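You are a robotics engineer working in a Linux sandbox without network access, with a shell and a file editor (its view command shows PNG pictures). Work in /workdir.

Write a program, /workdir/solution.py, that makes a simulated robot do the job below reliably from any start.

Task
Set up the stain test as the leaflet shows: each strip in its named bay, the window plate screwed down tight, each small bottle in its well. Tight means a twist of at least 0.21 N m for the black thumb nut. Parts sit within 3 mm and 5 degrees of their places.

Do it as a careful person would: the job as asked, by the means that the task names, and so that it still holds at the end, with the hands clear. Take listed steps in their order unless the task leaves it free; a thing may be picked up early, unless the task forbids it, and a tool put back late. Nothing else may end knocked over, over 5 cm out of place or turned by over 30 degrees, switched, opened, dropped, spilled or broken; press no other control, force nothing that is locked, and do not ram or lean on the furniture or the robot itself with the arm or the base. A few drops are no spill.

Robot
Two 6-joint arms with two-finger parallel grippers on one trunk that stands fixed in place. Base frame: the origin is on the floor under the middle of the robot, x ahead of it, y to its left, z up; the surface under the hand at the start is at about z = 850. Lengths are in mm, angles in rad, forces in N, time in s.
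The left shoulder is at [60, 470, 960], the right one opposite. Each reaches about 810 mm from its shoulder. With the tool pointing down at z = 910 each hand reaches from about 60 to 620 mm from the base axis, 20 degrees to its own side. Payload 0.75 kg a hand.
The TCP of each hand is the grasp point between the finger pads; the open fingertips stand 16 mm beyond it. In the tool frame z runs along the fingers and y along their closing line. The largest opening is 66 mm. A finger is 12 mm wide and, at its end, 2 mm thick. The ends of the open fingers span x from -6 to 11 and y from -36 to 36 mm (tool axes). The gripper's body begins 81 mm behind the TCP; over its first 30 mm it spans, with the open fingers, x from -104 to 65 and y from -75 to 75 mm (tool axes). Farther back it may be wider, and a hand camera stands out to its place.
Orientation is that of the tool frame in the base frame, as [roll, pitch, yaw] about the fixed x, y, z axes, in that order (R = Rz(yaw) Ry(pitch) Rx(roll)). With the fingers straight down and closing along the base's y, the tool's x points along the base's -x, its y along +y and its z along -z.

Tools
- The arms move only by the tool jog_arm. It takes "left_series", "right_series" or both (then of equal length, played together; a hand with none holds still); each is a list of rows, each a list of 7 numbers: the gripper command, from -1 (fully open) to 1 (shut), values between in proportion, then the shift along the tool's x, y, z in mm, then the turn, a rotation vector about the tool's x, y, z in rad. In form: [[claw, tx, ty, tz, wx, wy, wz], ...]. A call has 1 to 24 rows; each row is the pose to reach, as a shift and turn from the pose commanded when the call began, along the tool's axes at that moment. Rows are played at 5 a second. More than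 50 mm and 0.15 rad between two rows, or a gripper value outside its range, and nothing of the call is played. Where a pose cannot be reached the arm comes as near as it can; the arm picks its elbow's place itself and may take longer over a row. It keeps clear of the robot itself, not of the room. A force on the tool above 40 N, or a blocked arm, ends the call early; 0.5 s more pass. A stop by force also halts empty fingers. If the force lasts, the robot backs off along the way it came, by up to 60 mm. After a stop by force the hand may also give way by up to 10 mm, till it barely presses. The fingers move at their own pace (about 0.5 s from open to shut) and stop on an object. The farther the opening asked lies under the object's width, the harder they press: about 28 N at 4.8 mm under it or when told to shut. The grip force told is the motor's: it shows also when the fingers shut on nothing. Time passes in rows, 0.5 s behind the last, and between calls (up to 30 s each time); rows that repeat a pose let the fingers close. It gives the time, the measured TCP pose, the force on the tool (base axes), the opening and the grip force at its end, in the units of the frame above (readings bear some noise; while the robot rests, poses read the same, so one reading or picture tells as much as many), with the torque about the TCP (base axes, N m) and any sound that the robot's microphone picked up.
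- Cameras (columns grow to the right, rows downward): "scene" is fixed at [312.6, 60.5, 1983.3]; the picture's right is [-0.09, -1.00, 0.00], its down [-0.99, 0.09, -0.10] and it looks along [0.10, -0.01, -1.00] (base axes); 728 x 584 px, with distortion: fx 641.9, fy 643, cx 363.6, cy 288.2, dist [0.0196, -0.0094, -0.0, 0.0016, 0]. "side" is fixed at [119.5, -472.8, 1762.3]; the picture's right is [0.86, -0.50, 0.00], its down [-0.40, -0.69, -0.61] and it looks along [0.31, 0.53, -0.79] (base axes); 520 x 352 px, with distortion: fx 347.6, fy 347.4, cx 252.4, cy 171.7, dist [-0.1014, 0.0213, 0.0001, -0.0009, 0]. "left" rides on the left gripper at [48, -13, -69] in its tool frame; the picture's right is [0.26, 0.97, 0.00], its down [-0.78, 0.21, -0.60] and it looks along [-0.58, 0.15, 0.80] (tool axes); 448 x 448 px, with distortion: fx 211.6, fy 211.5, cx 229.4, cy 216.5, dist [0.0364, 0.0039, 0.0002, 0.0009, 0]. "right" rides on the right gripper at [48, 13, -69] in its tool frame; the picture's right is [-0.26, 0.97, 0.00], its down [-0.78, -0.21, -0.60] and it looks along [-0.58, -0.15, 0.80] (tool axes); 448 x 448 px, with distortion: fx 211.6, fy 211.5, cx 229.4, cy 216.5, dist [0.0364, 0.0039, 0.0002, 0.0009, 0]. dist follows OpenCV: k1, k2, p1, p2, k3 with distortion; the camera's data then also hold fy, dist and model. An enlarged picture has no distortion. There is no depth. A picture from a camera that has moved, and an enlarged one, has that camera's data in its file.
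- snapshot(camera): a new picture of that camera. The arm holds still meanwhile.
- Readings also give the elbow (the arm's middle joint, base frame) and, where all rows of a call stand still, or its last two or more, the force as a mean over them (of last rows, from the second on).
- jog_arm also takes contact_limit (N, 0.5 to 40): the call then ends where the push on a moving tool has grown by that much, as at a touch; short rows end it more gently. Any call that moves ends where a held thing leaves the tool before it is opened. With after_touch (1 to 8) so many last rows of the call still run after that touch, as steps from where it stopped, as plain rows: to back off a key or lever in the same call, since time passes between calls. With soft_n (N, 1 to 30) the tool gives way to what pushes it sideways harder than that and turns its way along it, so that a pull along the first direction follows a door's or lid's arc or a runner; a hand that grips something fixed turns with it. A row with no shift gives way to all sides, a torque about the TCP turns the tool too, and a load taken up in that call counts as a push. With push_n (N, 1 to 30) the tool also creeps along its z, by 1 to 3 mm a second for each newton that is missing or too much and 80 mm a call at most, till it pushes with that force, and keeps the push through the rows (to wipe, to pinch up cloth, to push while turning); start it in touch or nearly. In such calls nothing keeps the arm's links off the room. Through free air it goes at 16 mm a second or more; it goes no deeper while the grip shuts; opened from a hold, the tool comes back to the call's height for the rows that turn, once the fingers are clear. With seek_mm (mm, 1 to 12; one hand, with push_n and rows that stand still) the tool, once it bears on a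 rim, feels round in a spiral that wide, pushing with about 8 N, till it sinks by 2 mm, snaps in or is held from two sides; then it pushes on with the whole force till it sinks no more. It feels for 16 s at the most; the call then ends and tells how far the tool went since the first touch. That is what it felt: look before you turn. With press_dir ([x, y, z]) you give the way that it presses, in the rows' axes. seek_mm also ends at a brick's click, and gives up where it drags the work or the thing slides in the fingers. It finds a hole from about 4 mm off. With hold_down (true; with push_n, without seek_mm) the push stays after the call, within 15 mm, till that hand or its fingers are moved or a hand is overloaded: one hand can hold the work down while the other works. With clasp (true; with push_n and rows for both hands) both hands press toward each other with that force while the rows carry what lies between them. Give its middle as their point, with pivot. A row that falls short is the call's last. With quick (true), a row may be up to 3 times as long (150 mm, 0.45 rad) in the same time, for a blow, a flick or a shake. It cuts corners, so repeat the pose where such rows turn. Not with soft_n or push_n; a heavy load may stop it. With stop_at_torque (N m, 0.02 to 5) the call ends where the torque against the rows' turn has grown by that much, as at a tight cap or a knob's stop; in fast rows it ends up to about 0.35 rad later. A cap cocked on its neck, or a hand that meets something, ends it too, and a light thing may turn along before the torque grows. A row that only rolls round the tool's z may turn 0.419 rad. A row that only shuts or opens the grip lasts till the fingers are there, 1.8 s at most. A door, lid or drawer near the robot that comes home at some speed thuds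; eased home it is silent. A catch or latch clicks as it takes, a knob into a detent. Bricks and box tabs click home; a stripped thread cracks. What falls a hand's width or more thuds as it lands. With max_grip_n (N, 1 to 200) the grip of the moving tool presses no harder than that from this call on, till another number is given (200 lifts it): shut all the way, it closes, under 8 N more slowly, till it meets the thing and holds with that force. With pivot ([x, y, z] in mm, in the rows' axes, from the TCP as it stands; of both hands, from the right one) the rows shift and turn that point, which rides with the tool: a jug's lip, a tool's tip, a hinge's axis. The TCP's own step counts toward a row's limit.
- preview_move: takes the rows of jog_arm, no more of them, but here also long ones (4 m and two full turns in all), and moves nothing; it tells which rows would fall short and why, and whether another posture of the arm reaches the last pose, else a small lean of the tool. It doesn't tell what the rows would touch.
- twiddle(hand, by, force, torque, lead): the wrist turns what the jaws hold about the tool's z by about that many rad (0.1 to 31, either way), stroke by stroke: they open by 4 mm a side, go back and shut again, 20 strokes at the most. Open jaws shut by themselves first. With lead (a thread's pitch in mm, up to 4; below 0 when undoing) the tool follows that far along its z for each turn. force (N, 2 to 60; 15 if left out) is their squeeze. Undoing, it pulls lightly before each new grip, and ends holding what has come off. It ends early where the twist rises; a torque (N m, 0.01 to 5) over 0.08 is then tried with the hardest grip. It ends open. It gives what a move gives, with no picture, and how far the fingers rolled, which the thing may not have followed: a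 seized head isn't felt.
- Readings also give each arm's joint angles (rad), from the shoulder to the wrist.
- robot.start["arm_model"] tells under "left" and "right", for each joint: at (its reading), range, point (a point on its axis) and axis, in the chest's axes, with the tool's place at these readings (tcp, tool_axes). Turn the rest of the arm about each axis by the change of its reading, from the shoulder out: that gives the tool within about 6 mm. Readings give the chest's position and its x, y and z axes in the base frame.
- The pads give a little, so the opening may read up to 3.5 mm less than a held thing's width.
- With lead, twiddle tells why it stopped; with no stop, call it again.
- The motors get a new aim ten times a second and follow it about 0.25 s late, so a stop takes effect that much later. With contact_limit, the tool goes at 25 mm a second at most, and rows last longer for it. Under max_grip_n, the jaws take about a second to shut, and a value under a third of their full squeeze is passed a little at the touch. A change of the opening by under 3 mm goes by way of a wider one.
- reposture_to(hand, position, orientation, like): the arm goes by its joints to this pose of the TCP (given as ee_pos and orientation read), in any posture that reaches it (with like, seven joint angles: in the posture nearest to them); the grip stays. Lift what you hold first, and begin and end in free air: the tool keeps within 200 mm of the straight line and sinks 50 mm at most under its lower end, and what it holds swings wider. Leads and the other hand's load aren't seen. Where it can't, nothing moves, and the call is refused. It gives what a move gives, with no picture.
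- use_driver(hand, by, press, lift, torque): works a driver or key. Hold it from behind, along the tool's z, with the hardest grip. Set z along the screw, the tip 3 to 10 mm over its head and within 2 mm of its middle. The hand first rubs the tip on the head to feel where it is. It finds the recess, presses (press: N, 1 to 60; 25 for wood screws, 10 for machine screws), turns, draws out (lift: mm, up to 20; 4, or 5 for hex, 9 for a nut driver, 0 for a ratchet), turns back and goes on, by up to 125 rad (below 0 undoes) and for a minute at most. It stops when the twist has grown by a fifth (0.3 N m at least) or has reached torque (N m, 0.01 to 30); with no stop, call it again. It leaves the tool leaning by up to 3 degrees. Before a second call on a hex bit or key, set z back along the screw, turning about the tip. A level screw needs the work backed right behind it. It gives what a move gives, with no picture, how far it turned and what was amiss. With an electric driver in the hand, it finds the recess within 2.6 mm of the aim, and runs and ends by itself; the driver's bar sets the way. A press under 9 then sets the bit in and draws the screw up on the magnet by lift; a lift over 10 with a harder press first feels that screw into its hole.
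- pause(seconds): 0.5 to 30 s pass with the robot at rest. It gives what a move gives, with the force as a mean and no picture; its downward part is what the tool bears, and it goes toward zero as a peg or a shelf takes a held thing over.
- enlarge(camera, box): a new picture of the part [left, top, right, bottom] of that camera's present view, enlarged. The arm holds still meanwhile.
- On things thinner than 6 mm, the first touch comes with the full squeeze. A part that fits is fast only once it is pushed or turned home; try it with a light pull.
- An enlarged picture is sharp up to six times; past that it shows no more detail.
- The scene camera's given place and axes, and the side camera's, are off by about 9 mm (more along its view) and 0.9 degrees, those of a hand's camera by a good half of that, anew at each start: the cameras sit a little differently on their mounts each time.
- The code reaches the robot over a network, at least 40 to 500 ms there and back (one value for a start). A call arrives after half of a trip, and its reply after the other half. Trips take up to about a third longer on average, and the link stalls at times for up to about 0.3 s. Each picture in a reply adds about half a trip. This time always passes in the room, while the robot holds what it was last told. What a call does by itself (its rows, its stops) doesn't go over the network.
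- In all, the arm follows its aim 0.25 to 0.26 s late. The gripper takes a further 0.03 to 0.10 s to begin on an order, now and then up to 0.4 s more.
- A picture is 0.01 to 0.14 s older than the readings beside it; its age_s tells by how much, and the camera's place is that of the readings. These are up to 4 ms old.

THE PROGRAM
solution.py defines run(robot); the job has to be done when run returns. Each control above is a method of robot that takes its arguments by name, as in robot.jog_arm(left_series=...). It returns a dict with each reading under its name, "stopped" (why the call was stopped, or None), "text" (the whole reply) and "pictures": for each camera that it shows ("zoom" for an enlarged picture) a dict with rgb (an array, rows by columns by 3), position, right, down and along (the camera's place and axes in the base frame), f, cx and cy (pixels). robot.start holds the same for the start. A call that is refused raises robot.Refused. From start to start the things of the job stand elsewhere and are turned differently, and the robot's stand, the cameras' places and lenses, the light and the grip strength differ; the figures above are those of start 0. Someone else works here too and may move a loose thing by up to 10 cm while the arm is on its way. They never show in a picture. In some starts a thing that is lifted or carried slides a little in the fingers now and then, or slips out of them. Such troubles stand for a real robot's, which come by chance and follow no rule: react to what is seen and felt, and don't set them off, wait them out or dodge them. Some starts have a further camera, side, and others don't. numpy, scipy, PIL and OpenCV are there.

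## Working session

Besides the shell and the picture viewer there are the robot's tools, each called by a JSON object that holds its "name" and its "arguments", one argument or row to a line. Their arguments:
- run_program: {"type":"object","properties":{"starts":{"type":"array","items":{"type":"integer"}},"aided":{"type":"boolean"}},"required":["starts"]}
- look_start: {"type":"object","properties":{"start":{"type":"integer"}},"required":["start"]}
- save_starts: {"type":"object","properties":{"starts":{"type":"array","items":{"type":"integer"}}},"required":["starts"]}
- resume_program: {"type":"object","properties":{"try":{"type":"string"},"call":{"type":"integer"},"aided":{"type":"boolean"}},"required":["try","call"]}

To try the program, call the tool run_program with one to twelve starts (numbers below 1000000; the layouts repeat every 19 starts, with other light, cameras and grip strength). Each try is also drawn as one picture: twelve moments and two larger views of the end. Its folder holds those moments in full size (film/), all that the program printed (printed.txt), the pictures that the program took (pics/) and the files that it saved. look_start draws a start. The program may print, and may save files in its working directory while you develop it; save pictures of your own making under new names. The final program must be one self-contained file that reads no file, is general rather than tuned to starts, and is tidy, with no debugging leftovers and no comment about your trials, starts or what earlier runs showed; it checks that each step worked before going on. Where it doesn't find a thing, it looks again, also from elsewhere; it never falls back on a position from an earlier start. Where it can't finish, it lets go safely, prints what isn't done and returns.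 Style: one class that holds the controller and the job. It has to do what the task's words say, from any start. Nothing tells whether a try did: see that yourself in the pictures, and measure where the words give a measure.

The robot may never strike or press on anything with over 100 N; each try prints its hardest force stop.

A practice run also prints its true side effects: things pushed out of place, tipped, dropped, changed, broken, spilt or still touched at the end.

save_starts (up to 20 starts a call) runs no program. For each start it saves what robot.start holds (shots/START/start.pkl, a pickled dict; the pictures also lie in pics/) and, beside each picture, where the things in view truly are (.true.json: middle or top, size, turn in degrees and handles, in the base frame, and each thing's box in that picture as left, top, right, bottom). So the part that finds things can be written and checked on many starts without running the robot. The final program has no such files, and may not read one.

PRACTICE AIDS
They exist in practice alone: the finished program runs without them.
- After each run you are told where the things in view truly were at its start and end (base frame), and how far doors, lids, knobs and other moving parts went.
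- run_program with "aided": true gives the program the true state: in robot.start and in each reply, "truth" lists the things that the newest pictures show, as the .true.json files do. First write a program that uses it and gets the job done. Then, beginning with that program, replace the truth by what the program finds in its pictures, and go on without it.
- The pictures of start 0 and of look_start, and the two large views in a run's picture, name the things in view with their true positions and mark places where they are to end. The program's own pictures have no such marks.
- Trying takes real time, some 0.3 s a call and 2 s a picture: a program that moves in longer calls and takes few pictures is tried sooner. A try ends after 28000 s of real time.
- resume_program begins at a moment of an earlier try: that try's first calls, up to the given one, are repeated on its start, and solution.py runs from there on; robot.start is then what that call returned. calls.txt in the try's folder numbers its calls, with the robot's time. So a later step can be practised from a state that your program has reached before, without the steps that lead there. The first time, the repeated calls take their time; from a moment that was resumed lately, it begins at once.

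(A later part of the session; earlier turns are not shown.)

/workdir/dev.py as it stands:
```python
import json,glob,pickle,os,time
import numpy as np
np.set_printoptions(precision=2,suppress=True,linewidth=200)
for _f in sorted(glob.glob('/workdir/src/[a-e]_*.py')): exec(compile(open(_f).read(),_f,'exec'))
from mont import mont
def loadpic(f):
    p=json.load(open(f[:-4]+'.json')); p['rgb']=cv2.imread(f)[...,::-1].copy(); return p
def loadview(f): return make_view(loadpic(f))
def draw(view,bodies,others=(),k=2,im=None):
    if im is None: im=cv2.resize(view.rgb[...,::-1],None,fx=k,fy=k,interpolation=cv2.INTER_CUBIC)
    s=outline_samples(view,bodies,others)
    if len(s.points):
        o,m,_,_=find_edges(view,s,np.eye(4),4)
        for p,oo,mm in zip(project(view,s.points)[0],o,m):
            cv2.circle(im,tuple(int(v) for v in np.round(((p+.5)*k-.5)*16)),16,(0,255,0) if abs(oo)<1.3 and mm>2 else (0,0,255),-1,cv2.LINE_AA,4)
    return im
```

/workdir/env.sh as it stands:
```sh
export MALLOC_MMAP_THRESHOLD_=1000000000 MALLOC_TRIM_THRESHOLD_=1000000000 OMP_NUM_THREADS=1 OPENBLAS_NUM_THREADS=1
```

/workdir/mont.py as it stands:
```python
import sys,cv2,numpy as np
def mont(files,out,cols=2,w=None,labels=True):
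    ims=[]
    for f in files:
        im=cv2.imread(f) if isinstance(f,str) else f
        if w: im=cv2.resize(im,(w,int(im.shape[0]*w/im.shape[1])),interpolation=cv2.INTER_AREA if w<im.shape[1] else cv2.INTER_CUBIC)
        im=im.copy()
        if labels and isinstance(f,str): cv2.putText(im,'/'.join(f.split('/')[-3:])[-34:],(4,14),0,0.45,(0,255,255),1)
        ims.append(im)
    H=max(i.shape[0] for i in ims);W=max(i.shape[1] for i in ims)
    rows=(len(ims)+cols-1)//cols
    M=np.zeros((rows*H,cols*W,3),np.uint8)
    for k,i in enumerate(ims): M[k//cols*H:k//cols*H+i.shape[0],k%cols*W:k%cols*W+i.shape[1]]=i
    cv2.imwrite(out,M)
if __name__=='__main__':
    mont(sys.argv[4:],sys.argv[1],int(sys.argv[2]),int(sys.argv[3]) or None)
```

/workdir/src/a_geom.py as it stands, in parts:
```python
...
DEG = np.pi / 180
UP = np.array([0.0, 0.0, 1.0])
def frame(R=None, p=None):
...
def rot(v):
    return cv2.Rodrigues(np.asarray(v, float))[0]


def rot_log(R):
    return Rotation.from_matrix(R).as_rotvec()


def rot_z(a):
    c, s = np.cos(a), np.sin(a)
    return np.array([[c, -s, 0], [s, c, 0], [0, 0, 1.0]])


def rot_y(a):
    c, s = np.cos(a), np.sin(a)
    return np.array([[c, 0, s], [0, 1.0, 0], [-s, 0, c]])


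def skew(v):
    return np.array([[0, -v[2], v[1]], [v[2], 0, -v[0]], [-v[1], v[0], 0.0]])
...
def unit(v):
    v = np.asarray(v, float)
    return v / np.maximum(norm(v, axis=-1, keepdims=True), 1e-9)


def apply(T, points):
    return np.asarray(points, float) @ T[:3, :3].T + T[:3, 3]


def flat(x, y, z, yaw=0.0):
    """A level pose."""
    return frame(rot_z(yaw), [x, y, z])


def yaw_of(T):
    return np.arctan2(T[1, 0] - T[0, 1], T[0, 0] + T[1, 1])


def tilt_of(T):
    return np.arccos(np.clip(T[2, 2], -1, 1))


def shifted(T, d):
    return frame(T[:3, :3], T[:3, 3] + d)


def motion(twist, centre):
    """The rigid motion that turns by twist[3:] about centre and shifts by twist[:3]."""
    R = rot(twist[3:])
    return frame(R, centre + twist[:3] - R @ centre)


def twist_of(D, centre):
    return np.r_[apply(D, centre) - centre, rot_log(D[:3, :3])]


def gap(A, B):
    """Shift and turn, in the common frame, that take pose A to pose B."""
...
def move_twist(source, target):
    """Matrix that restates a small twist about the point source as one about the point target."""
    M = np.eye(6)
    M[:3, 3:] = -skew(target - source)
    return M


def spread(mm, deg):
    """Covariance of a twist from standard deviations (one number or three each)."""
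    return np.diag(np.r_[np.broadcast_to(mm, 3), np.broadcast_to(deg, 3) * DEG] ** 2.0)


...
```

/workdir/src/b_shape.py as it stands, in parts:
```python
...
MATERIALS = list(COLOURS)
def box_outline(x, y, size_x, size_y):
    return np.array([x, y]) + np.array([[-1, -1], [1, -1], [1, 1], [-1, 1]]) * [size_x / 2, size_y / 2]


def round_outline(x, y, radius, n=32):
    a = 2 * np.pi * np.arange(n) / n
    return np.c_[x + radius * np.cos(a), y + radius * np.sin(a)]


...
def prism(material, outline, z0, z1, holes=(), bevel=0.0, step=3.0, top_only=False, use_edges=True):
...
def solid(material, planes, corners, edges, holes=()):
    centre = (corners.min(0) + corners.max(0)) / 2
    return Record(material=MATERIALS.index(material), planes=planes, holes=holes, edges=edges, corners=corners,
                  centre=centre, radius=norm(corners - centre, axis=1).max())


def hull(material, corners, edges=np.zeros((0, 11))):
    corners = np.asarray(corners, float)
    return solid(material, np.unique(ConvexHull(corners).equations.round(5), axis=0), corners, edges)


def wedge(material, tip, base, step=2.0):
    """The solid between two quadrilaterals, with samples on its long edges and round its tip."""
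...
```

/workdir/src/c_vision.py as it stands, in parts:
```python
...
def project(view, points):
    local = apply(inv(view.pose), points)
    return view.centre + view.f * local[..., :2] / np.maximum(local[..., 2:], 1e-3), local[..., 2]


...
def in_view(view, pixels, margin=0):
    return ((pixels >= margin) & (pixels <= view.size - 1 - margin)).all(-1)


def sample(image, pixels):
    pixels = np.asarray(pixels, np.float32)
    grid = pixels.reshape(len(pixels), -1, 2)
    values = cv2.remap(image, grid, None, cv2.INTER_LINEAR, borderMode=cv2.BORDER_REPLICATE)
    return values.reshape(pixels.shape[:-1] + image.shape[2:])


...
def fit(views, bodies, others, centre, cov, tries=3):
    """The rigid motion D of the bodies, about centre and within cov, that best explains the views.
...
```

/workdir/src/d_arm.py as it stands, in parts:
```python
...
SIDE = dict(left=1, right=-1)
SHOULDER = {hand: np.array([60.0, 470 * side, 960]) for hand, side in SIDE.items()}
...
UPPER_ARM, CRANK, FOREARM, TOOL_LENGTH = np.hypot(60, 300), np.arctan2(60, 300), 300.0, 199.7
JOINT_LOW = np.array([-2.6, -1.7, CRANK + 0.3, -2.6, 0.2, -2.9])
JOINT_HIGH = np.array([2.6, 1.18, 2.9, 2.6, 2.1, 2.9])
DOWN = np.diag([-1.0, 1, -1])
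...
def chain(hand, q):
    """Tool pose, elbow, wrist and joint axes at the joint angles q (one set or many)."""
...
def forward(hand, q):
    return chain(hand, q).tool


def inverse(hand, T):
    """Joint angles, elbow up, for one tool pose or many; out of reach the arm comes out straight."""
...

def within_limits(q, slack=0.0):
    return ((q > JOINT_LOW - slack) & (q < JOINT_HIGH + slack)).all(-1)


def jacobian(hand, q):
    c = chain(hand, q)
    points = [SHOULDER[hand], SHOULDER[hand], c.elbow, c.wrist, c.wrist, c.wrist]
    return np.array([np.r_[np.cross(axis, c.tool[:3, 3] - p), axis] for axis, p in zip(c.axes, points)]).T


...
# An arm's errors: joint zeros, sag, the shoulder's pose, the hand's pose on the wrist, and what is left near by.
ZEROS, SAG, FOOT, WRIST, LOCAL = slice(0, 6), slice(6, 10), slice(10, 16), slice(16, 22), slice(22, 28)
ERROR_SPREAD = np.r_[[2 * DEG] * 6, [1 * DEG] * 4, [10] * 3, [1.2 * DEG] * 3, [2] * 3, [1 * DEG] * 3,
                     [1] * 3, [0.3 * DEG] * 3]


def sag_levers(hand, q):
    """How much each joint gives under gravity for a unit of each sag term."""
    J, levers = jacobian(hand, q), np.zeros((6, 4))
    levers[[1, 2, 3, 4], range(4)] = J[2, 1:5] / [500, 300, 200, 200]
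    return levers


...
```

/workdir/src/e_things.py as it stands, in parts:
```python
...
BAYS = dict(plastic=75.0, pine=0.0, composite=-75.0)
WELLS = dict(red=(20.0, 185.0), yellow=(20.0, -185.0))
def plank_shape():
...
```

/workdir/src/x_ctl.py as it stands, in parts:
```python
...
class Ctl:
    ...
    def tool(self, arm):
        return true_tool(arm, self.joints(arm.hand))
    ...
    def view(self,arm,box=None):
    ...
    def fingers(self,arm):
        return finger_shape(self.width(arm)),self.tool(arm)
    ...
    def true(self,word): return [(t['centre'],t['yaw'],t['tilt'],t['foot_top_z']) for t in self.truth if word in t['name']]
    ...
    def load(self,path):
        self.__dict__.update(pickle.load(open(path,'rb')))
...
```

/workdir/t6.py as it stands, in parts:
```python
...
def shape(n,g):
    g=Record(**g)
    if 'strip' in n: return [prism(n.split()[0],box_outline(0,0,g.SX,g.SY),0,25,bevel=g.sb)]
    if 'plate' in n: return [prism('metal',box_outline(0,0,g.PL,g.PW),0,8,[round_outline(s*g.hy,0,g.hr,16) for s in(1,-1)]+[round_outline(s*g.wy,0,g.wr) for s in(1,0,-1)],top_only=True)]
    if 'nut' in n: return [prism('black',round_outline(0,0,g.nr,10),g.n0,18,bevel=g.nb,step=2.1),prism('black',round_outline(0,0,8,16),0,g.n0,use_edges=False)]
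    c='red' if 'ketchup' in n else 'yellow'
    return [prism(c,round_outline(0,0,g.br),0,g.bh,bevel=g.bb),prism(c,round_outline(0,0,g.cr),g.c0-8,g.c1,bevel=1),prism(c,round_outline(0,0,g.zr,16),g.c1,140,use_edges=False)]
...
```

View /workdir/v/a.png

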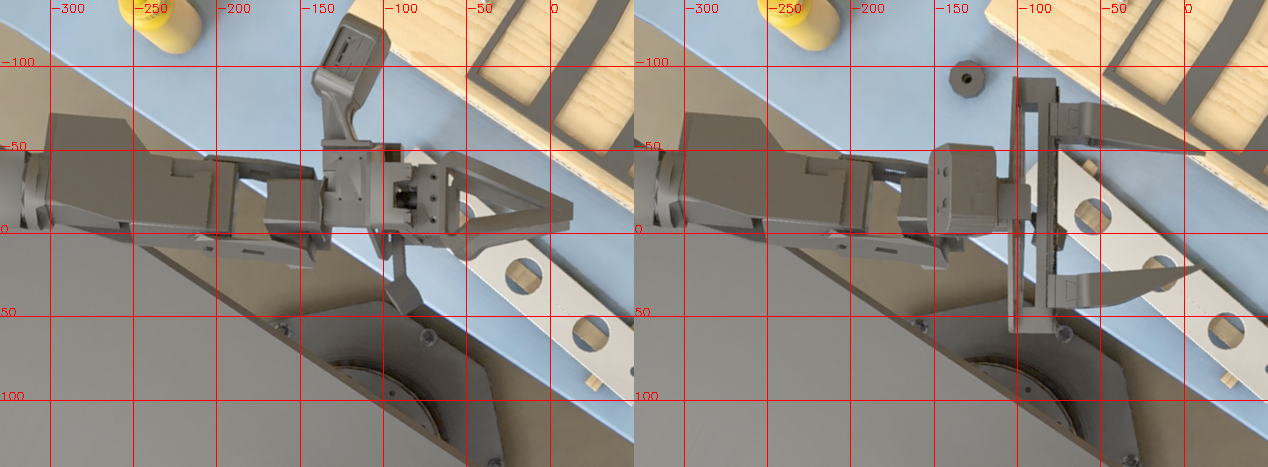

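```bash
cd /workdir; . ./env.sh
ls shots/0 shots/0/pics; python - <<'E'
import json
t=json.load(open('shots/0/pics/000_scene.true.json'))
print(type(t)); 
for x in (t if isinstance(t,list) else t['things'])[:30]: print({k:v for k,v in x.items() if k not in('box',)})
E
python mont.py v/a.png 5 255 $(for s in 1 2 3 4 5 6 7 8 9 10 11 13 14 15 16 17 18 12 0; do echo shots/$s/pics/000_scene.png; done)
```

```text
shots/0:
pics
start.pkl

shots/0/pics:
000_left.json
000_left.png
000_left.true.json
000_right.json
000_right.png
000_right.true.json
000_scene.json
000_scene.png
000_scene.true.json
000_side.json
000_side.png
000_side.true.json
<class 'dict'>
{'name': 'plastic test strip', 'centre': [580.0, 422.0, 862.0], 'size': [50.0, 100.0, 25.0], 'yaw': -124.0, 'tilt': 0, 'foot_top_z': [850.0, 875.0]}
{'name': 'pine test strip', 'centre': [407.0, 451.0, 862.0], 'size': [50.0, 100.0, 25.0], 'yaw': -84.0, 'tilt': 0, 'foot_top_z': [850.0, 875.0]}
{'name': 'composite test strip', 'centre': [389.0, 341.0, 862.0], 'size': [50.0, 100.0, 25.0], 'yaw': 129.0, 'tilt': 0, 'foot_top_z': [850.0, 875.0]}
{'name': 'window plate', 'centre': [342.0, 65.0, 868.0], 'size': [284.0, 50.0, 8.0], 'yaw': -83.0, 'tilt': 0, 'foot_top_z': [864.0, 872.0]}
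{'name': 'small ketchup bottle', 'centre': [468.0, -279.0, 920.0], 'size': [45.0, 45.0, 140.0], 'yaw': -46.0, 'tilt': 0, 'foot_top_z': [850.0, 990.0]}
{'name': 'small mustard bottle', 'centre': [354.0, -303.0, 920.0], 'size': [45.0, 45.0, 140.0], 'yaw': -33.0, 'tilt': 0, 'foot_top_z': [850.0, 990.0]}
{'name': 'black thumb nut', 'centre': [388.0, -165.0, 859.0], 'size': [32.0, 30.0, 18.0], 'yaw': 173.0, 'tilt': 0, 'foot_top_z': [850.0, 868.0]}
{'name': 'black thumb nut', 'centre': [632.0, -309.0, 859.0], 'size': [32.0, 30.0, 18.0], 'yaw': -60.0, 'tilt': 0, 'foot_top_z': [850.0, 868.0]}
{'name': 'plate rest', 'centre': [342.0, 65.0, 857.0], 'size': [222.0, 70.0, 14.0], 'yaw': -83.0, 'tilt': 0, 'foot_top_z': [850.0, 864.0]}
{'name': 'stain test plank', 'centre': [510.0, 40.0, 894.0], 'size': [440.0, 140.0, 88.0], 'yaw': -90.0, 'tilt': 0, 'foot_top_z': [850.0, 938.0]}
```

View /workdir/v/a.png

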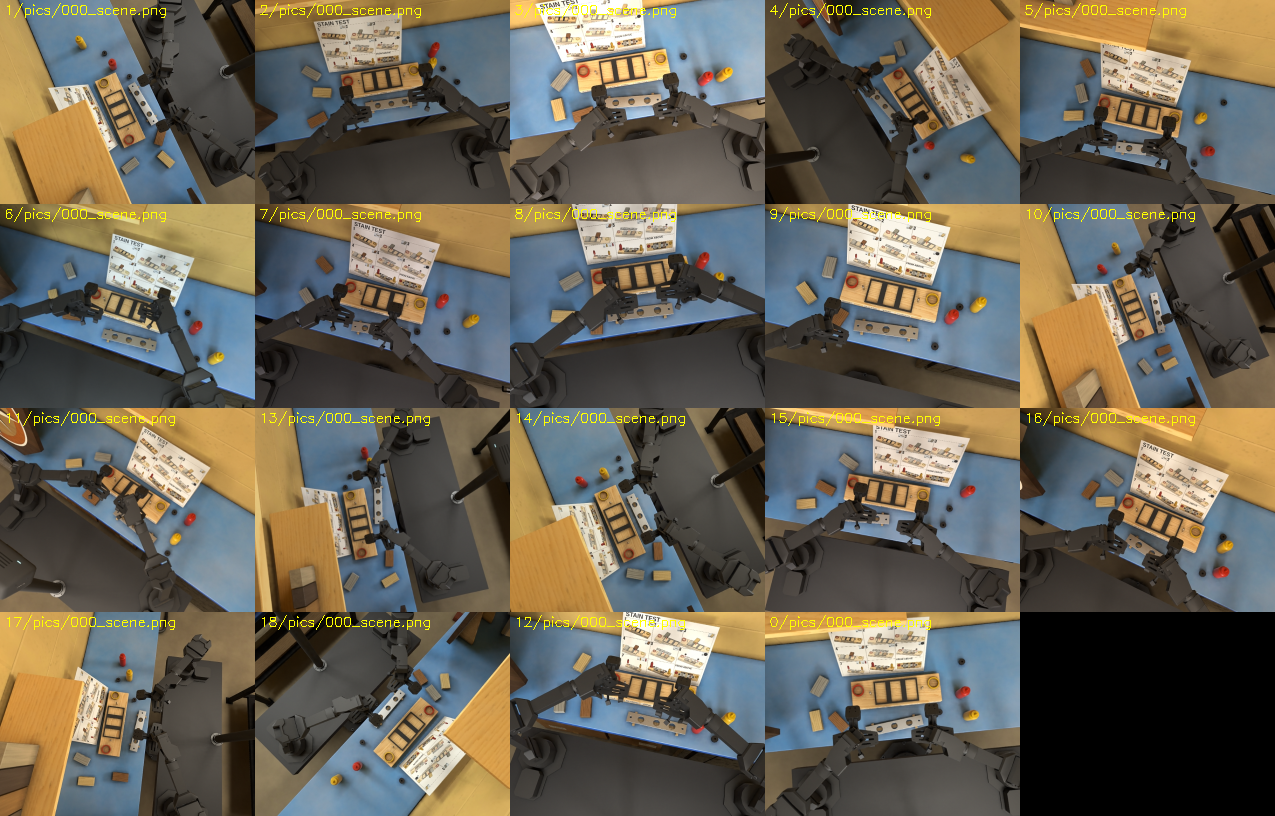

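```bash
cd /workdir; . ./env.sh; cat >> dev.py <<'E'
def truth(s,cam='scene'):
    T={}
    for c in ('scene','side','left','right'):
        f=f'/workdir/shots/{s%19}/pics/000_{c}.true.json'
        for t in json.load(open(f))['things']:
            w=t['name'].split(); P=flat(*t['centre'][:2],t['foot_top_z'][0],t['yaw']*DEG+np.pi/2)
            if 'strip' in w: k=w[0]
            elif 'plank' in w: k='plank'
            elif 'rest' in w: k='rest'
            elif 'plate' in w: k='plate'
            elif 'leaflet' in w: k='leaflet'; P=flat(*t['centre'],t['yaw']*DEG+np.pi/2)
            elif 'nut' in w:
                P=P@flat(0,0,0,-np.pi/2); k='nut0' if 'nut0' not in T or norm(T['nut0'][:2,3]-P[:2,3])<5 else 'nut1'
            elif 'bottle' in w: k='red' if 'ketchup' in w else 'yellow'
            else: continue
            T[k]=P
    return T
E
cat > t9.py <<'E'
from dev import *
import collections
S=collections.defaultdict(list)
for s in range(19):
    T=truth(s); 
    if len(T)<11: print(s,'missing',{'plastic','pine','composite','plate','red','yellow','nut0','nut1','leaflet','rest'}-set(T))
    print(s,'leaflet',(T['leaflet'][:3,3]-T['plank'][:3,3]),round(yaw_of(T['leaflet'])/DEG),end=' | ')
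    for cam in('scene','side'):
        v=loadview(f'shots/{s}/pics/000_{cam}.png')
        P=T['plank']
        r=fit([v],[(plank_shape(),P)],[],P[:3,3],spread([20,20,15],[.5,.5,1]))
        if r.share<.4: continue
        v.pose=inv(r.D)@v.pose
        g=np.mgrid[280:720:3,-600:600:3].transpose(1,2,0); G=np.dstack([g,np.full(g.shape[:2],850.)])
        im=sample(v.smooth,project(v,G)[0]); L=np.log(im+6)
        blue=(L[...,2]-L[...,0]>.2)&(im[...,2]>60)
        tab=np.median(L[blue],0); S['tableabs',cam].append(np.exp(tab)-6)
        w=cv2.GaussianBlur(blue.astype('f4'),(0,0),20)+1e-4
        loc=(cv2.GaussianBlur(L*blue[...,None],(0,0),20)+1e-4*tab)/w[...,None]
        def take(name,pts):
            c=np.median(np.log(sample(v.smooth,project(v,pts)[0])+6),0); m=pts.mean(0)
            d=c-loc[int(np.clip((m[0]-280)/3,0,146)),int((m[1]+600)/3)]
            S[name,cam].append([d[0]-d[1],d[2]-d[1],d[1]])
        R=np.random.default_rng(0).uniform(-1,1,(60,3))
        for k,P in T.items():
            if k in BAYS: take(k,apply(P,R*[35,15,0]+[0,0,25]))
            if k=='plate': take(k,apply(P,R*[15,12,0]+[0,37,8])); 
            if k[:3]=='nut': take('nut',apply(P,R*[8,8,0]+[0,0,18]))
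            if k in WELLS: take(k,apply(P,R*[10,10,20]+[0,0,70]))
            if k=='plank': take('wood',apply(P,R*[15,25,0]+[-40,170,40]))
            if k=='leaflet': take('paper',apply(P,R*[0,100,0]))
print()
for k,v in sorted(S.items()):
    v=np.array(v); v=v[v[:,2]>-.75] if k[0] not in('nut','red','tableabs') else v
    print(k,len(v),np.median(v,0),np.percentile(v,8,0),np.percentile(v,92,0))
E
python t9.py
```

```text
0 missing {'leaflet'}Traceback (most recent call last):
  File "/workdir/t9.py", line 7, in <module>
    print(s,'leaflet',(T['leaflet'][:3,3]-T['plank'][:3,3]),round(yaw_of(T['leaflet'])/DEG),end=' | ')
                       ~^^^^^^^^^^^
KeyError: 'leaflet'
```

```bash
cd /workdir; . ./env.sh; sed -i "/print(s,'leaflet'/d; s/,'leaflet','rest'}/,'rest'}/; s/len(T)<11/len(T)<10/" t9.py; python t9.py; python - <<'E'
import json
t=json.load(open('shots/0/pics/000_scene.true.json')); print({k:str(v)[:600] for k,v in t.items() if k!='things'})
E
```

```text
('composite', 'scene') 17 [ 0.64 -0.68 -0.29] [ 0.57 -0.7  -0.39] [ 0.66 -0.63 -0.19]
('composite', 'side') 17 [ 0.63 -0.68 -0.33] [ 0.55 -0.71 -0.38] [ 0.66 -0.63 -0.25]
('nut', 'scene') 38 [ 0.3  -0.27 -1.02] [ 0.26 -0.32 -1.13] [ 0.36 -0.23 -0.93]
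('nut', 'side') 38 [ 0.3  -0.27 -1.15] [ 0.22 -0.36 -1.21] [ 0.36 -0.2  -0.68]
('paper', 'scene') 12 [ 0.23 -0.22  0.95] [ 0.2  -0.8   0.73] [ 0.49 -0.17  1.1 ]
('paper', 'side') 12 [ 0.26 -0.23  0.82] [ 0.23 -0.28  0.47] [ 0.3  -0.22  0.95]
('pine', 'scene') 18 [ 0.46 -0.65  0.29] [ 0.42 -0.67  0.24] [ 0.47 -0.63  0.32]
('pine', 'side') 16 [ 0.44 -0.63  0.25] [ 0.41 -0.65 -0.59] [ 0.46 -0.39  0.32]
('plastic', 'scene') 19 [ 0.3  -0.33  0.11] [ 0.28 -0.35  0.08] [ 0.34 -0.31  0.16]
('plastic', 'side') 17 [ 0.3  -0.32  0.09] [ 0.26 -0.34 -0.29] [ 0.31 -0.26  0.12]
('plate', 'scene') 17 [ 0.27 -0.26  0.14] [ 0.23 -0.34 -0.4 ] [ 0.32 -0.22  0.47]
('plate', 'side') 16 [ 0.35 -0.4  -0.29] [ 0.23 -0.45 -0.62] [ 0.43 -0.22  0.23]
('red', 'scene') 19 [ 1.45 -0.55 -0.96] [ 1.34 -0.6  -1.12] [ 1.54 -0.42 -0.84]
('red', 'side') 19 [ 1.48 -0.46 -0.92] [ 1.35 -0.52 -1.13] [ 1.52 -0.38 -0.79]
('tableabs', 'scene') 19 [ 91.72 119.43 140.03] [ 77.46  99.68 118.34] [105.13 136.78 161.77]
('tableabs', 'side') 19 [ 96.17 121.89 143.8 ] [ 84.15 106.04 123.71] [102.63 130.83 154.17]
('wood', 'scene') 16 [ 0.49 -0.64  0.37] [ 0.37 -0.65 -0.34] [ 0.5  -0.45  0.52]
('wood', 'side') 17 [ 0.47 -0.61  0.24] [ 0.31 -0.65 -0.58] [ 0.51 -0.26  0.49]
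('yellow', 'scene') 17 [ 0.48 -1.76  0.18] [ 0.42 -1.88 -0.05] [ 0.51 -1.51  0.29]
('yellow', 'side') 19 [ 0.45 -1.7   0.24] [ 0.43 -1.76 -0.19] [ 0.52 -1.4   0.34]
{'time_s': '0.0'}
```

```bash
cd /workdir; . ./env.sh; mkdir -p old; cp -r src old/src1; mv src/x_ctl.py old/; mv t[0-9].py base0.py ba.py old/ 
python - <<'E'
import re
p='src/a_geom.py'; s=open(p).read()
s=s.replace('''    return np.arccos(np.clip(T[2, 2], -1, 1))


def shifted(T, d):
    return frame(T[:3, :3], T[:3, 3] + d)
''','''    return np.arccos(np.clip(T[..., 2, 2], -1, 1))


def shifted(T, shift, turn=np.zeros(3)):
    """One pose or many, shifted and turned in place."""
    T = T.copy()
    T[..., :3, 3] += shift
    if np.any(turn):
        T[..., :3, :3] = rot(turn) @ T[..., :3, :3]
    return T
''')
s=s.replace('''def rot_y(a):
    c, s = np.cos(a), np.sin(a)
    return np.array([[c, 0, s], [0, 1.0, 0], [-s, 0, c]])


''','')
s=s.replace('''def twist_of(D, centre):
    return np.r_[apply(D, centre) - centre, rot_log(D[:3, :3])]


''','')
open(p,'w').write(s)
p='src/b_shape.py'; s=open(p).read()
s=s.replace('''                  centre=centre, radius=norm(corners - centre, axis=1).max())''','''                  centre=centre, radius=norm(corners - centre, axis=1).max(), half=corners.max(0) - centre,
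                  round=len(corners) > 16)''')
open(p,'w').write(s)
p='src/d_arm.py'; s=open(p).read()
s=s.replace('''def within_limits(q, slack=0.0):
    return ((q > JOINT_LOW - slack) & (q < JOINT_HIGH + slack)).all(-1)
''','''def leeway(q):
    """How far each joint is from the nearer end of its range."""
    return np.minimum(q - JOINT_LOW, JOINT_HIGH - q)
''')
s=s.replace('''    return np.array([np.r_[np.cross(axis, c.tool[:3, 3] - p), axis] for axis, p in zip(c.axes, points)]).T
''','''    return np.stack([np.concatenate([np.cross(axis, c.tool[..., :3, 3] - p), axis], -1)
                     for axis, p in zip(c.axes, points)], -1)
''')
i=s.index('def sag_levers')
s=s[:i]+'''def sag(hand, q):
    """How much each joint gives under gravity for a unit of its sag term."""
    return jacobian(hand, q)[..., 2, :] * [0, 1 / 500, 1 / 300, 1 / 200, 1 / 200, 0]


def true_tool(arm, q):
    """Where the tool really is when the motors read q."""
    e, hand = arm.errors, arm.hand
    T = forward(hand, q + e[ZEROS] + sag(hand, q) * e[SAG])
    return shifted(motion(e[FOOT], SHOULDER[hand]) @ T @ motion(e[WRIST], np.zeros(3)), *np.split(e[LOCAL], 2))


def motor_angles(arm, T, rounds=2):
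    """The motor readings at which the tool really is at T; with no rounds the sag is left out."""
    e, hand = arm.errors, arm.hand
    T = inv(motion(e[FOOT], SHOULDER[hand])) @ shifted(T, *np.split(-e[LOCAL], 2)) @ inv(motion(e[WRIST], np.zeros(3)))
    q = unsagged = inverse(hand, T) - e[ZEROS]
    for _ in range(rounds):
        q = unsagged - sag(hand, q) * e[SAG]
    return q


def error_effects(arm, q):
    """The twist of the tool for a unit of each error."""
    J, T = jacobian(arm.hand, q), forward(arm.hand, q)
    return np.hstack([J, J * sag(arm.hand, q), move_twist(SHOULDER[arm.hand], T[:3, 3]),
                      np.kron(np.eye(2), T[:3, :3]), np.eye(6)])
'''
s=s.replace('''slice(0, 6), slice(6, 10), slice(10, 16), slice(16, 22), slice(22, 28)
ERROR_SPREAD = np.r_[[2 * DEG] * 6, [1 * DEG] * 4, [10] * 3, [1.2 * DEG] * 3, [2] * 3, [1 * DEG] * 3,
                     [1] * 3, [0.3 * DEG] * 3]''','''(slice(i, i + 6) for i in range(0, 30, 6))
ERROR_SPREAD = np.r_[[2 * DEG] * 6, [1 * DEG] * 6, 20, 20, 10, [1.2 * DEG] * 3, [2] * 3, [1 * DEG] * 3,
                     [1] * 3, [0.3 * DEG] * 3]''')
open(p,'w').write(s)
E
cat > src/e_things.py <<'E'

# ---------------------------------------------------------------- the things of the job
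# Each has its origin under its middle. The plank lies along its y; a strip, the plate and its rest along their x.

TABLE = 850.0
PLANK_TOP, BAY_FLOOR, STRIP_TOP, PLATE_TOP, STUD_TOP, STUD_Y = 40.0, 41.0, 66.0, 74.0, 88.0, 125.0
BAYS = dict(plastic=75.0, pine=0.0, composite=-75.0)
WELLS = dict(red=(20.0, 185.0), yellow=(20.0, -185.0))
NUT_DROP, THREAD_PITCH = 7.0, 1.25
FINGER_TIP = np.array([[-0.2, 0, 16], [9.8, 0, 16], [9.8, 1.8, 16], [-0.2, 2, 16]])
FINGER_BASE = np.array([[-25.5, 7, -55], [20.6, 5.7, -38], [20.6, 25.3, -38], [-25.5, 25, -55]])


def plank_shape():
    bays = [box_outline(0, y, 101, 51) for y in BAYS.values()]
    return ([prism("wood", box_outline(0, 0, 140, 440), 0, PLANK_TOP, bevel=3.5, step=5),
             prism("black", box_outline(0, 0, 116.2, 215.1), PLANK_TOP, PLANK_TOP + 5, bays)]
            + [prism(colour, round_outline(*at, 27.8), PLANK_TOP, PLANK_TOP + 16, [round_outline(*at, 23.5)])
               for colour, at in WELLS.items()]
            + [prism("steel", round_outline(0, y, 4), PLANK_TOP, STUD_TOP, use_edges=False) for y in (STUD_Y, -STUD_Y)])


def strip_shape(material):
    return [prism(material, box_outline(0, 0, 100, 50), 0, 25, bevel=2)]


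def plate_shape():
    holes = [round_outline(x, 0, 4.75, 16) for x in (STUD_Y, -STUD_Y)] + [round_outline(x, 0, 16) for x in BAYS.values()]
    return [prism("metal", box_outline(0, 0, 283.5, 50), 0, 8, holes, top_only=True)]


def rest_shape():
    return [prism("wood", box_outline(x, 0, length, width), 0, 14, bevel=1)
            for x, length, width in ((105, 12, 70), (-105, 12, 70), (0, 198, 20))]


def nut_shape():
    return [prism("black", round_outline(0, 0, 16, 10), 6, 18, bevel=0.3, step=2),
            prism("black", round_outline(0, 0, 8, 16), 0, 6, use_edges=False)]


def bottle_shape(colour):
    return [prism(colour, round_outline(0, 0, 22.3), 0, 97, bevel=4),
            prism(colour, round_outline(0, 0, 17), 95, 115, bevel=1),
            prism(colour, round_outline(0, 0, 4, 16), 115, 140, use_edges=False)]


def block(low, high):
    """A box to keep clear of; what is seen against it has edges of no set colour."""
    (x, y, _), (length, width, _) = np.add(low, high) / 2, np.subtract(high, low)
    return [prism("paper", box_outline(x, y, length, width), low[2], high[2], use_edges=False)]


def both_fingers(points, opening):
    return [(points + [0, opening / 2, 0]) * [1, side, 1] for side in (1, -1)]


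def finger_shape(opening):
    outline = (17, -38), (22, -45), (22, -56), (19, -81), (-23, -81), (-24, -58), (-15, -52)
    root = np.array([[x, y, z] for x, z in outline for y in (5, 25)])
    return ([wedge("finger", *ends) for ends in zip(both_fingers(FINGER_TIP, opening), both_fingers(FINGER_BASE, opening))]
            + [hull("finger", corners) for corners in both_fingers(root, opening)])


def grasp(lean, offset, low):
    """The tool's pose on a thing: closing along its y, leaning about that, the fingers' lowest corner at height low."""
    tip = [offset + 7 * np.sin(lean), 0, low + 5 * abs(np.sin(lean))]
    return frame(rot([0, -lean, 0]) @ DOWN, tip) @ flat(-4.8, 0, -16)


def make_thing(name, shape, symmetry=1, low=0.0, offsets=(0,), most_lean=50, width=0.0):
    """A thing that looks the same in symmetry turns about its z, with its grasps and what each costs."""
    corners = np.vstack([part.corners for part in shape])
    ways = list(product(np.arange(-35, most_lean + 1, 5) * DEG, offsets))
    outline = np.vstack([part.edges[::3, :3] for part in shape] + [corners[::3]])
    return Record(name=name, shape=shape, corners=corners, size=np.ptp(corners, axis=0), outline=outline, width=width,
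                  material=MATERIALS[shape[0].material], pose=None, cov=np.zeros((6, 6)), mounted=False,
                  variants=np.array([flat(0, 0, 0, 2 * np.pi * i / symmetry) for i in range(symmetry)]),
                  grasps=np.array([grasp(lean, offset, low) for lean, offset in ways]),
                  grasp_costs=np.array([(offset / 14) ** 2 + 0.3 * (lean < 0) for lean, offset in ways]))


def bench(plank_pose, leaflet_y):
    """What stands round the work, as shapes and poses: the leaflet, the wall behind it and the panel on its easel."""
    panel = [prism("paper", round_outline(0, 0, 395), -70, 70, use_edges=False)]
    return [(block([0, -220, -100], [350, 220, 0]), plank_pose @ frame(rot([0, -54 * DEG, 0]), [88, leaflet_y, 0])),
            (block([295, -1500, 0], [500, 1500, 1000]), plank_pose),
            (panel, plank_pose @ frame(rot([0, np.pi / 2, 0]), [-100, 890, 360]))]
E
cat > src/f_room.py <<'E'

# ---------------------------------------------------------------- room and reach

ROOMY = 40.0
RISE, BACK_OFF = 35.0, 35.0


def finger_balls():
    u, v, w = (a.reshape(-1, 1) for a in np.meshgrid(np.linspace(0, 1, 5), [0, 1], np.linspace(0, 1, 9) ** 1.3))
    across = lambda c: (1 - v) * ((1 - u) * c[0] + u * c[1]) + v * ((1 - u) * c[3] + u * c[2])
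    return (1 - w) * across(FINGER_TIP) + w * across(FINGER_BASE)


FINGER_BALLS = finger_balls()
FINGERS = slice(0, 2 * len(FINGER_BALLS))
BODY = slice(FINGERS.stop, None)


def arm_balls(arm, q, T, opening, load=np.zeros((0, 3))):
    """Balls that cover an arm, its hand and points of its load, for many postures: centres and radii."""
    body = ([[x, y, -95, 26] for x in (-22, 6) for y in np.linspace(-62, 62, 7)]
            + [[x, y, z, 30] for x in (-85, -58) for y in (-10, 10) for z in (-112, -130)]
            + [[x, side * (opening / 2 + 15), -65, 18] for x in (-11, 9) for side in (1, -1)]
            + [[52, -13 * SIDE[arm.hand], -86, 19], [32, -13 * SIDE[arm.hand], -95, 18]]
            + [[0, 0, -140, 42], [0, 0, -170, 42], [0, 0, -TOOL_LENGTH, 42]])
    points = np.vstack(both_fingers(FINGER_BALLS, opening) + [load])
    local = np.vstack([np.c_[points, np.full(len(points), 2.0)], body])
    hand = local[:, :3] @ np.swapaxes(T[:, :3, :3], 1, 2) + T[:, None, :3, 3]
    wrist, elbow = hand[:, -1:], chain(arm.hand, q).elbow[:, None]
    forearm = wrist + (elbow - wrist) * np.linspace(0, 1, 7)[1:, None]
    return np.concatenate([hand, forearm], 1), np.r_[local[:, 3], np.full(6, 45.0)]


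def gaps(centres, radii, obstacles):
    """How far each ball is, up to ROOMY, from the table and from obstacles (shape, pose and margin)."""
    points, radii = centres.reshape(-1, 3), np.broadcast_to(radii, centres.shape[:-1]).ravel()
    room = np.minimum(points[:, 2] - TABLE - radii, ROOMY)
    low, high = points.min(0) - radii.max() - ROOMY, points.max(0) + radii.max() + ROOMY
    for shape, pose, margin in obstacles:
        for part in shape:
            centre, extent = apply(pose, part.centre), np.abs(pose[:3, :3]) @ part.half
            if (centre + extent < low).any() or (centre - extent > high).any():
                continue
            near = np.arange(len(points))
            for axis in (2, 1, 0):
                near = near[np.abs(points[near, axis] - centre[axis]) < extent[axis] + radii[near] + ROOMY]
            local = np.abs((points[near] - centre) @ pose[:3, :3])
            out = local - part.half
            if part.round:
                out = np.c_[np.hypot(local[:, 0], local[:, 1]) - part.half[0], out[:, 2]]
            distance = norm(np.maximum(out, 0), axis=1) + np.minimum(out.max(1), 0)
            room[near] = np.minimum(room[near], distance - radii[near] - margin)
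    return room.reshape(centres.shape[:-1])


def standoff(T, back=BACK_OFF):
    """Where the tool comes from, and goes back to, when it works at T: above it and back along the fingers."""
    return shifted(T, RISE * UP + back * unit(UP - T[..., :3, 2]))


def strain(arm, T):
    """How awkward tool poses are for an arm: leaning, stretched or near a joint's end; inf where out of reach."""
    q = motor_angles(arm, T, rounds=0)
    left = leeway(q)
    cost = ((np.pi - tilt_of(T)) / (25 * DEG)) ** 2 + 0.05 * (q[..., 3] ** 2 + q[..., 5] ** 2)
    cost += (np.maximum([0.3, 0.3, 0.6, 0.3, 0.3, 0.3] - left, 0) ** 2).sum(-1) / 0.25 ** 2
    return np.where(left.min(-1) > 0.05, cost, np.inf)


def work_strain(arm, T):
    """The strain of going down to tool poses from above."""
    cost = strain(arm, T)
    possible = np.isfinite(cost)
    cost[possible] = (cost[possible] + strain(arm, shifted(T[possible], RISE * UP))) / 2
    return cost


def crowding(arm, T, opening, obstacles, lifts=(0, RISE / 2, RISE)):
    """How closely the arm passes obstacles at and above tool poses; inf where it would touch."""
    poses = np.concatenate([shifted(T, lift * UP) for lift in lifts])
    room = gaps(*arm_balls(arm, motor_angles(arm, poses, rounds=0), poses, opening), obstacles)
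    room = room.reshape(len(lifts), len(T), -1).min(0)
    return np.where(room.min(1) > 0, 3 * np.exp(-np.maximum(room[:, BODY].min(1), 0) / 6), np.inf)
E
cat > src/g_survey.py <<'E'

# ---------------------------------------------------------------- finding things by their colour

# Against the table: log red over green, log blue over green and log green, then the tolerances of hue and of light.
TINTS = dict(plastic=(0.3, -0.32, 0.1, 0.13, 0.45), pine=(0.45, -0.64, 0.25, 0.14, 0.4),
             composite=(0.63, -0.68, -0.3, 0.14, 0.35), metal=(0.29, -0.29, 0.05, 0.17, 0.8),
             black=(0.3, -0.27, -1.1, 0.2, 0.45), red=(1.45, -0.5, -0.95, 0.5, 0.8),
             yellow=(0.47, -1.75, 0.2, 0.6, 0.8), wood=(0.48, -0.62, 0.35, 0.2, 0.6), paper=(0.25, -0.22, 0.9, 0.16, 0.5))
CELL = 3.0
TABLE_GRID = np.mgrid[170:860:CELL, -720:720:CELL].transpose(1, 2, 0)


def tints(view):
    """The colour of each pixel against that of the table near by."""
    light = np.log(view.smooth + 6)
    blueness = light[..., 2] - light[..., 0]
    table = ((blueness > np.percentile(blueness, 95) - 0.22) & (view.smooth[..., 2] > 50)).astype(np.float32)
    near = lambda image: cv2.blur(cv2.blur(image, (61, 61)), (61, 61))
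    overall = 0.01 * np.median(light[table > 0], 0)
    d = light - (near(light * table[..., None]) + overall) / (near(table)[..., None] + 0.01)
    return np.dstack([d[..., 0] - d[..., 1], d[..., 2] - d[..., 1], d[..., 1]]).astype(np.float32)


def marks_of(tint, material):
    """How much each pixel looks like a material, from 0 to 1."""
    *middle, hue, light = TINTS[material]
    return (1 / (1 + (((tint - middle) / [hue, hue, light]) ** 2).sum(-1) ** 3)).astype(np.float32)


def covered(view, bodies):
    """The pixels that bodies take up."""
    mask = np.zeros(view.rgb.shape[:2], np.uint8)
    for shape, pose in bodies:
        for part in shape:
            pixels, depth = project(view, apply(pose, part.corners))
            if depth.min() > 10:
                cv2.fillConvexPoly(mask, cv2.convexHull(pixels.round().astype(np.int32)), 1)
    return mask > 0


def marks_at(view, marks, points):
    pixels, depth = project(view, points)
    return sample(marks, pixels) * (in_view(view, pixels) & (depth > 0))


def footprints(view, marks, size, heights, count=3):
    """Where an upright box of that size, reaching over heights, best covers the marks and leaves none beside it.

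    Gives score, x, y and yaw for the best few places."""
    levels = [marks_at(view, marks, np.dstack([TABLE_GRID, np.full(TABLE_GRID.shape[:2], z)])) for z in heights]
    plan, reach = np.min(levels, 0), int((norm(size) / 2 + 15) / CELL)
    cells = CELL * np.mgrid[-reach:reach + 1, -reach:reach + 1].transpose(1, 2, 0)
    yaws = np.linspace(0, np.pi, 1 + int(abs(size[0] - size[1]) / 30) * 4 + 12 * (abs(size[0] - size[1]) > 10), False)
    scores = []
    for yaw in yaws:
        beyond = (np.abs(cells @ rot_z(yaw)[:2, :2]) - np.divide(size, 2)).max(-1)
        inside, beside = beyond < -1.5, (beyond > 3) & (beyond < 14)
        kernel = (inside / inside.sum() - beside / beside.sum()).astype(np.float32)
        scores.append(cv2.filter2D(plan, -1, kernel, borderType=cv2.BORDER_CONSTANT))
    best, yaw = np.max(scores, 0), yaws[np.argmax(scores, 0)]
    peaks = np.argwhere((best == ndimage.maximum_filter(best, int(min(size) / CELL))) & (best > 0.2))
    return sorted(((best[i, j], *TABLE_GRID[i, j], yaw[i, j]) for i, j in peaks), reverse=True)[:count]


def leaflet_offset(view, tint, plank_pose):
    """How far to the plank's left the middle of the leaflet stands."""
    x, y = np.mgrid[115:175:4, -600:601:4]
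    paper = marks_at(view, marks_of(tint, "paper"), apply(plank_pose, np.dstack([x, y, (x - 105) * 1.35]))).mean(0)
    return y[0, np.convolve(np.minimum(paper, 0.4), np.r_[-np.ones(8), np.ones(105), -np.ones(8)], "same").argmax()]
E
sed -i 's/\[a-e\]_/[a-h]_/' dev.py; sed -i "s/elif 'plate' in w: k='plate'/elif 'plate' in w: k='plate'; P=P@flat(0,0,0,np.pi\/2)/; s/elif 'rest' in w: k='rest'/elif 'rest' in w: k='rest'; P=P@flat(0,0,0,np.pi\/2)/; s/if 'strip' in w: k=w\[0\]/if 'strip' in w: k=w[0]/" dev.py
cat > t1.py <<'E'
from dev import *
import sys
files=[(s,f'shots/{s}/pics/000_{sys.argv[1]}.png') for s in range(19)]
for s,f in files:
    T=truth(s); v=loadview(f); t0=time.time(); ti=tints(v)
    th=[make_thing('plank',plank_shape()),make_thing('plate',plate_shape())]+[make_thing(k,bottle_shape(k)) for k in WELLS]+[make_thing(k,strip_shape(k)) for k in BAYS]+[make_thing('nut%d'%i,nut_shape()) for i in (0,1)]
    known=[]; out=[]
    for t in th:
        m=marks_of(ti,t.material)
        if t.name=='plank': m=np.max([marks_of(ti,k) for k in('wood','red','yellow')]+[.6*marks_of(ti,'black')],0)
        m=m*~covered(v,known)
        z=TABLE+14*(t.name=='plate'); p=t.shape[0]
        c=footprints(v,m,2*p.half[:2],z+p.centre[2]+p.half[2]*np.array([-.8,.8]))
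        best=None
        for sc,x,y,yaw in c:
            for flip in ((0,np.pi) if t.name=='plank' else (0,)):
                P=flat(x,y,z,yaw+flip)
                r=fit([v],[(t.shape,P)],known,P[:3,3],spread([6,6,15],[.7,.7,4]) if t.name=='plank' else spread([5,5,.1],[.1,.1,6 if t.name not in WELLS else .1]),tries=2)
                if best is None or sc+r.share>best[0]+best[1]: best=(sc,r.share,r.D@P)
            if best[0]+best[1]>1.4: break
        if best is None: out.append(t.name[:4]+' ---'); continue
        P=best[2]
        if t.name=='plank':
            L=flat(*P[:2,3],TABLE,yaw_of(P)); v.pose=L@inv(P)@v.pose; P=L; W=T['plank']@inv(P); ly=leaflet_offset(v,ti,P); known+=bench(P,ly)[:1]; out.append('%d'%ly)
        if t.name=='plate': known.append((rest_shape(),shifted(P,[0,0,-14])))
        known.append((t.shape,P))
        e=min(norm((W@P)[:2,3]-T[k][:2,3]) for k in T if k[:4]==t.name[:4] and k[:5]==t.name[:5] or k[:3]==t.name[:3]=='nut') if t.name!='plank' else norm(P[:2,3]-T['plank'][:2,3])
        out.append('%s %d/%d:%.0f'%(t.name[:1],best[0]*10,best[1]*10,e))
    print(s,' | '.join(out),'%.1fs'%(time.time()-t0))
E
python t1.py scene
```

```text
0 52 | p 6/9:21 | p 7/9:1 | r 5/9:1 | y 2/9:1 | p 9/9:1 | p 8/9:1 | c 8/9:1 | n 6/5:107 | n 6/4:362 9.1s
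1 -16 | p 6/9:18 | p 6/9:1 | r 4/9:1 | y 3/9:1 | p 9/9:1 | p 8/9:1 | c 6/7:1 | n 5/9:0 | n 6/5:182 5.1s
2 72 | p 5/9:23 | p 6/8:1 | r 6/9:1 | yell --- | p 9/9:1 | p 9/9:0 | c 8/9:1 | n 6/3:285 | n 8/2:276 5.7s
3 80 | p 4/9:8 | p 6/8:1 | r 5/8:1 | y 3/9:1 | p 9/9:1 | p 8/9:0 | c 4/6:0 | n 6/9:1 | n 6/4:405 5.1s
4 -52 | p 5/9:25 | p 5/5:42 | r 5/9:1 | y 3/9:2 | p 9/9:1 | p 8/9:1 | c 3/3:443 | n 6/9:1 | n 7/4:880 5.0s
5 24 | p 5/9:11 | p 4/5:75 | r 4/9:1 | y 4/9:0 | p 9/8:1 | p 8/9:1 | c 6/9:2 | n 6/5:256 | n 6/9:0 5.4s
6 -384 | p 3/2:549 | p 7/7:710 | r 5/7:457 | y 3/7:792 | p 8/9:1220 | p 6/9:921 | comp --- | n 6/6:396 | n 6/6:365 5.8s
7 20 | p 5/8:10 | p 4/5:2 | r 6/9:0 | y 3/9:0 | p 8/6:2 | p 6/3:609 | c 7/9:2 | n 6/9:1 | n 6/9:1 7.5s
8 104 | p 3/4:86 | p 5/8:75 | red --- | yell --- | p 9/9:80 | p 6/5:742 | comp --- | n 6/4:164 | n 5/4:440 6.9s
9 32 | p 6/9:8 | p 8/9:1 | r 5/9:0 | y 4/9:1 | p 9/9:1 | p 9/9:1 | c 5/5:1 | n 6/9:0 | n 6/9:2 6.7s
10 -16 | p 6/9:6 | p 7/9:0 | r 5/8:1 | y 2/9:1 | p 9/9:2 | p 8/9:3 | c 8/9:2 | n 5/7:1 | n 6/5:387 6.0s
11 -84 | p 4/5:1 | p 3/4:2 | r 5/9:1 | y 3/9:1 | p 8/9:2 | p 8/9:2 | c 5/9:2 | n 6/7:288 | n 5/7:346 6.5s
12 -72 | p 3/3:75 | p 4/5:74 | red --- | yell --- | p 4/4:656 | p 7/9:860 | c 6/8:715 | n 5/4:734 | n 5/3:752 6.9s
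13 -32 | p 6/9:5 | p 6/9:1 | r 5/8:1 | yell --- | p 9/9:1 | p 9/9:1 | c 8/9:1 | n 7/6:397 | n 6/8:1 6.9s
14 20 | p 6/9:12 | p 6/8:1 | r 5/9:1 | y 2/9:1 | p 9/9:1 | p 9/9:1 | c 8/9:1 | n 7/4:225 | n 6/4:153 6.1s
15 -108 | p 5/9:13 | p 5/4:657 | r 6/9:2 | yell --- | p 9/9:2 | p 8/9:1 | c 8/9:1 | n 6/8:1 | n 6/9:1 5.9s
16 12 | p 5/9:21 | p 4/6:1 | r 5/9:1 | y 3/9:0 | p 9/9:2 | p 9/9:1 | c 7/9:1 | n 7/9:0 | n 6/5:194 7.0s
17 -60 | p 5/9:4 | p 4/8:1 | r 6/8:0 | y 3/9:1 | p 9/9:0 | p 8/9:1 | c 8/9:0 | n 6/6:352 | n 7/5:371 6.7s
18 24 | p 6/9:12 | p 5/8:1 | r 5/8:0 | y 2/9:1 | p 9/9:1 | p 8/9:1 | c 8/9:1 | n 6/9:0 | n 6/4:563 6.7s
```

```bash
cd /workdir; . ./env.sh; cat > t2.py <<'E'
from dev import *
ims=[]
for s in (0,15,14,18):
    v=loadview(f'shots/{s}/pics/000_scene.png'); T=truth(s); ti=tints(v)
    row=[]
    for k in ('yellow','red'):
        p=project(v,T[k][:3,3]+[0,0,60])[0].astype(int); sl=np.s_[p[1]-35:p[1]+35,p[0]-35:p[0]+35]
        m=marks_of(ti,k)[sl]
        row+=[v.rgb[sl][...,::-1],np.dstack([m*255]*3).astype('u1')]
        if k=='yellow': print(np.percentile(ti[sl][ti[sl][...,1]<-1.0],[5,25,50,75,95],0).T)
    ims.append(np.hstack(row))
cv2.imwrite('v/a.png',cv2.resize(np.vstack([np.hstack(ims[:2]),np.hstack(ims[2:])]),None,fx=2,fy=2))
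E
rm -f v/a.png; python t2.py
```

```text
[[ 0.41  0.45  0.47  0.52  0.63]
 [-2.21 -1.75 -1.58 -1.36 -1.05]
 [-0.45 -0.19  0.07  0.18  0.28]]Traceback (most recent call last):
  File "/workdir/t2.py", line 10, in <module>
    if k=='yellow': print(np.percentile(ti[sl][ti[sl][...,1]<-1.0],[5,25,50,75,95],0).T)
                          ~~~~~~~~~~~~~^^^^^^^^^^^^^^^^^^^^^^^^^^^^^^^^^^^^^^^^^^^^^^
    return _quantile_unchecked(
        a, q, axis, out, overwrite_input, method, keepdims, weights)
    return _ureduce(a,
                    func=_quantile_ureduce_func,
    ...<5 lines>...
                    overwrite_input=overwrite_input,
                    method=method)
    r = func(a, **kwargs)
    result = _quantile(arr,
                       quantiles=q,
    ...<2 lines>...
                       out=out,
                       weights=wgt)
    slices_having_nans = np.isnan(arr[-1, ...])
                                  ~~~^^^^^^^^^
IndexError: index -1 is out of bounds for axis 0 with size 0
```

View /workdir/v/a.png

```text
The path /workdir/v/a.png does not exist. Please provide a valid path.
```

```bash
cd /workdir; . ./env.sh; sed -i 's/(0,15,14,18)/(0,10,14,18)/' t2.py; python t2.py 2>&1 | tail -12
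```

```text
[[ 0.41  0.45  0.47  0.52  0.63]
 [-2.21 -1.75 -1.58 -1.36 -1.05]
 [-0.45 -0.19  0.07  0.18  0.28]]
[[ 0.43  0.47  0.5   0.55  0.61]
 [-2.09 -1.71 -1.51 -1.15 -1.03]
 [-0.43 -0.33 -0.1   0.06  0.17]]
[[ 0.42  0.46  0.48  0.54  0.61]
 [-2.15 -1.77 -1.58 -1.31 -1.04]
 [-0.41 -0.2   0.06  0.19  0.3 ]]
[[ 0.42  0.44  0.46  0.52  0.58]
 [-1.91 -1.56 -1.43 -1.32 -1.12]
 [-0.42 -0.19  0.05  0.18  0.22]]
```

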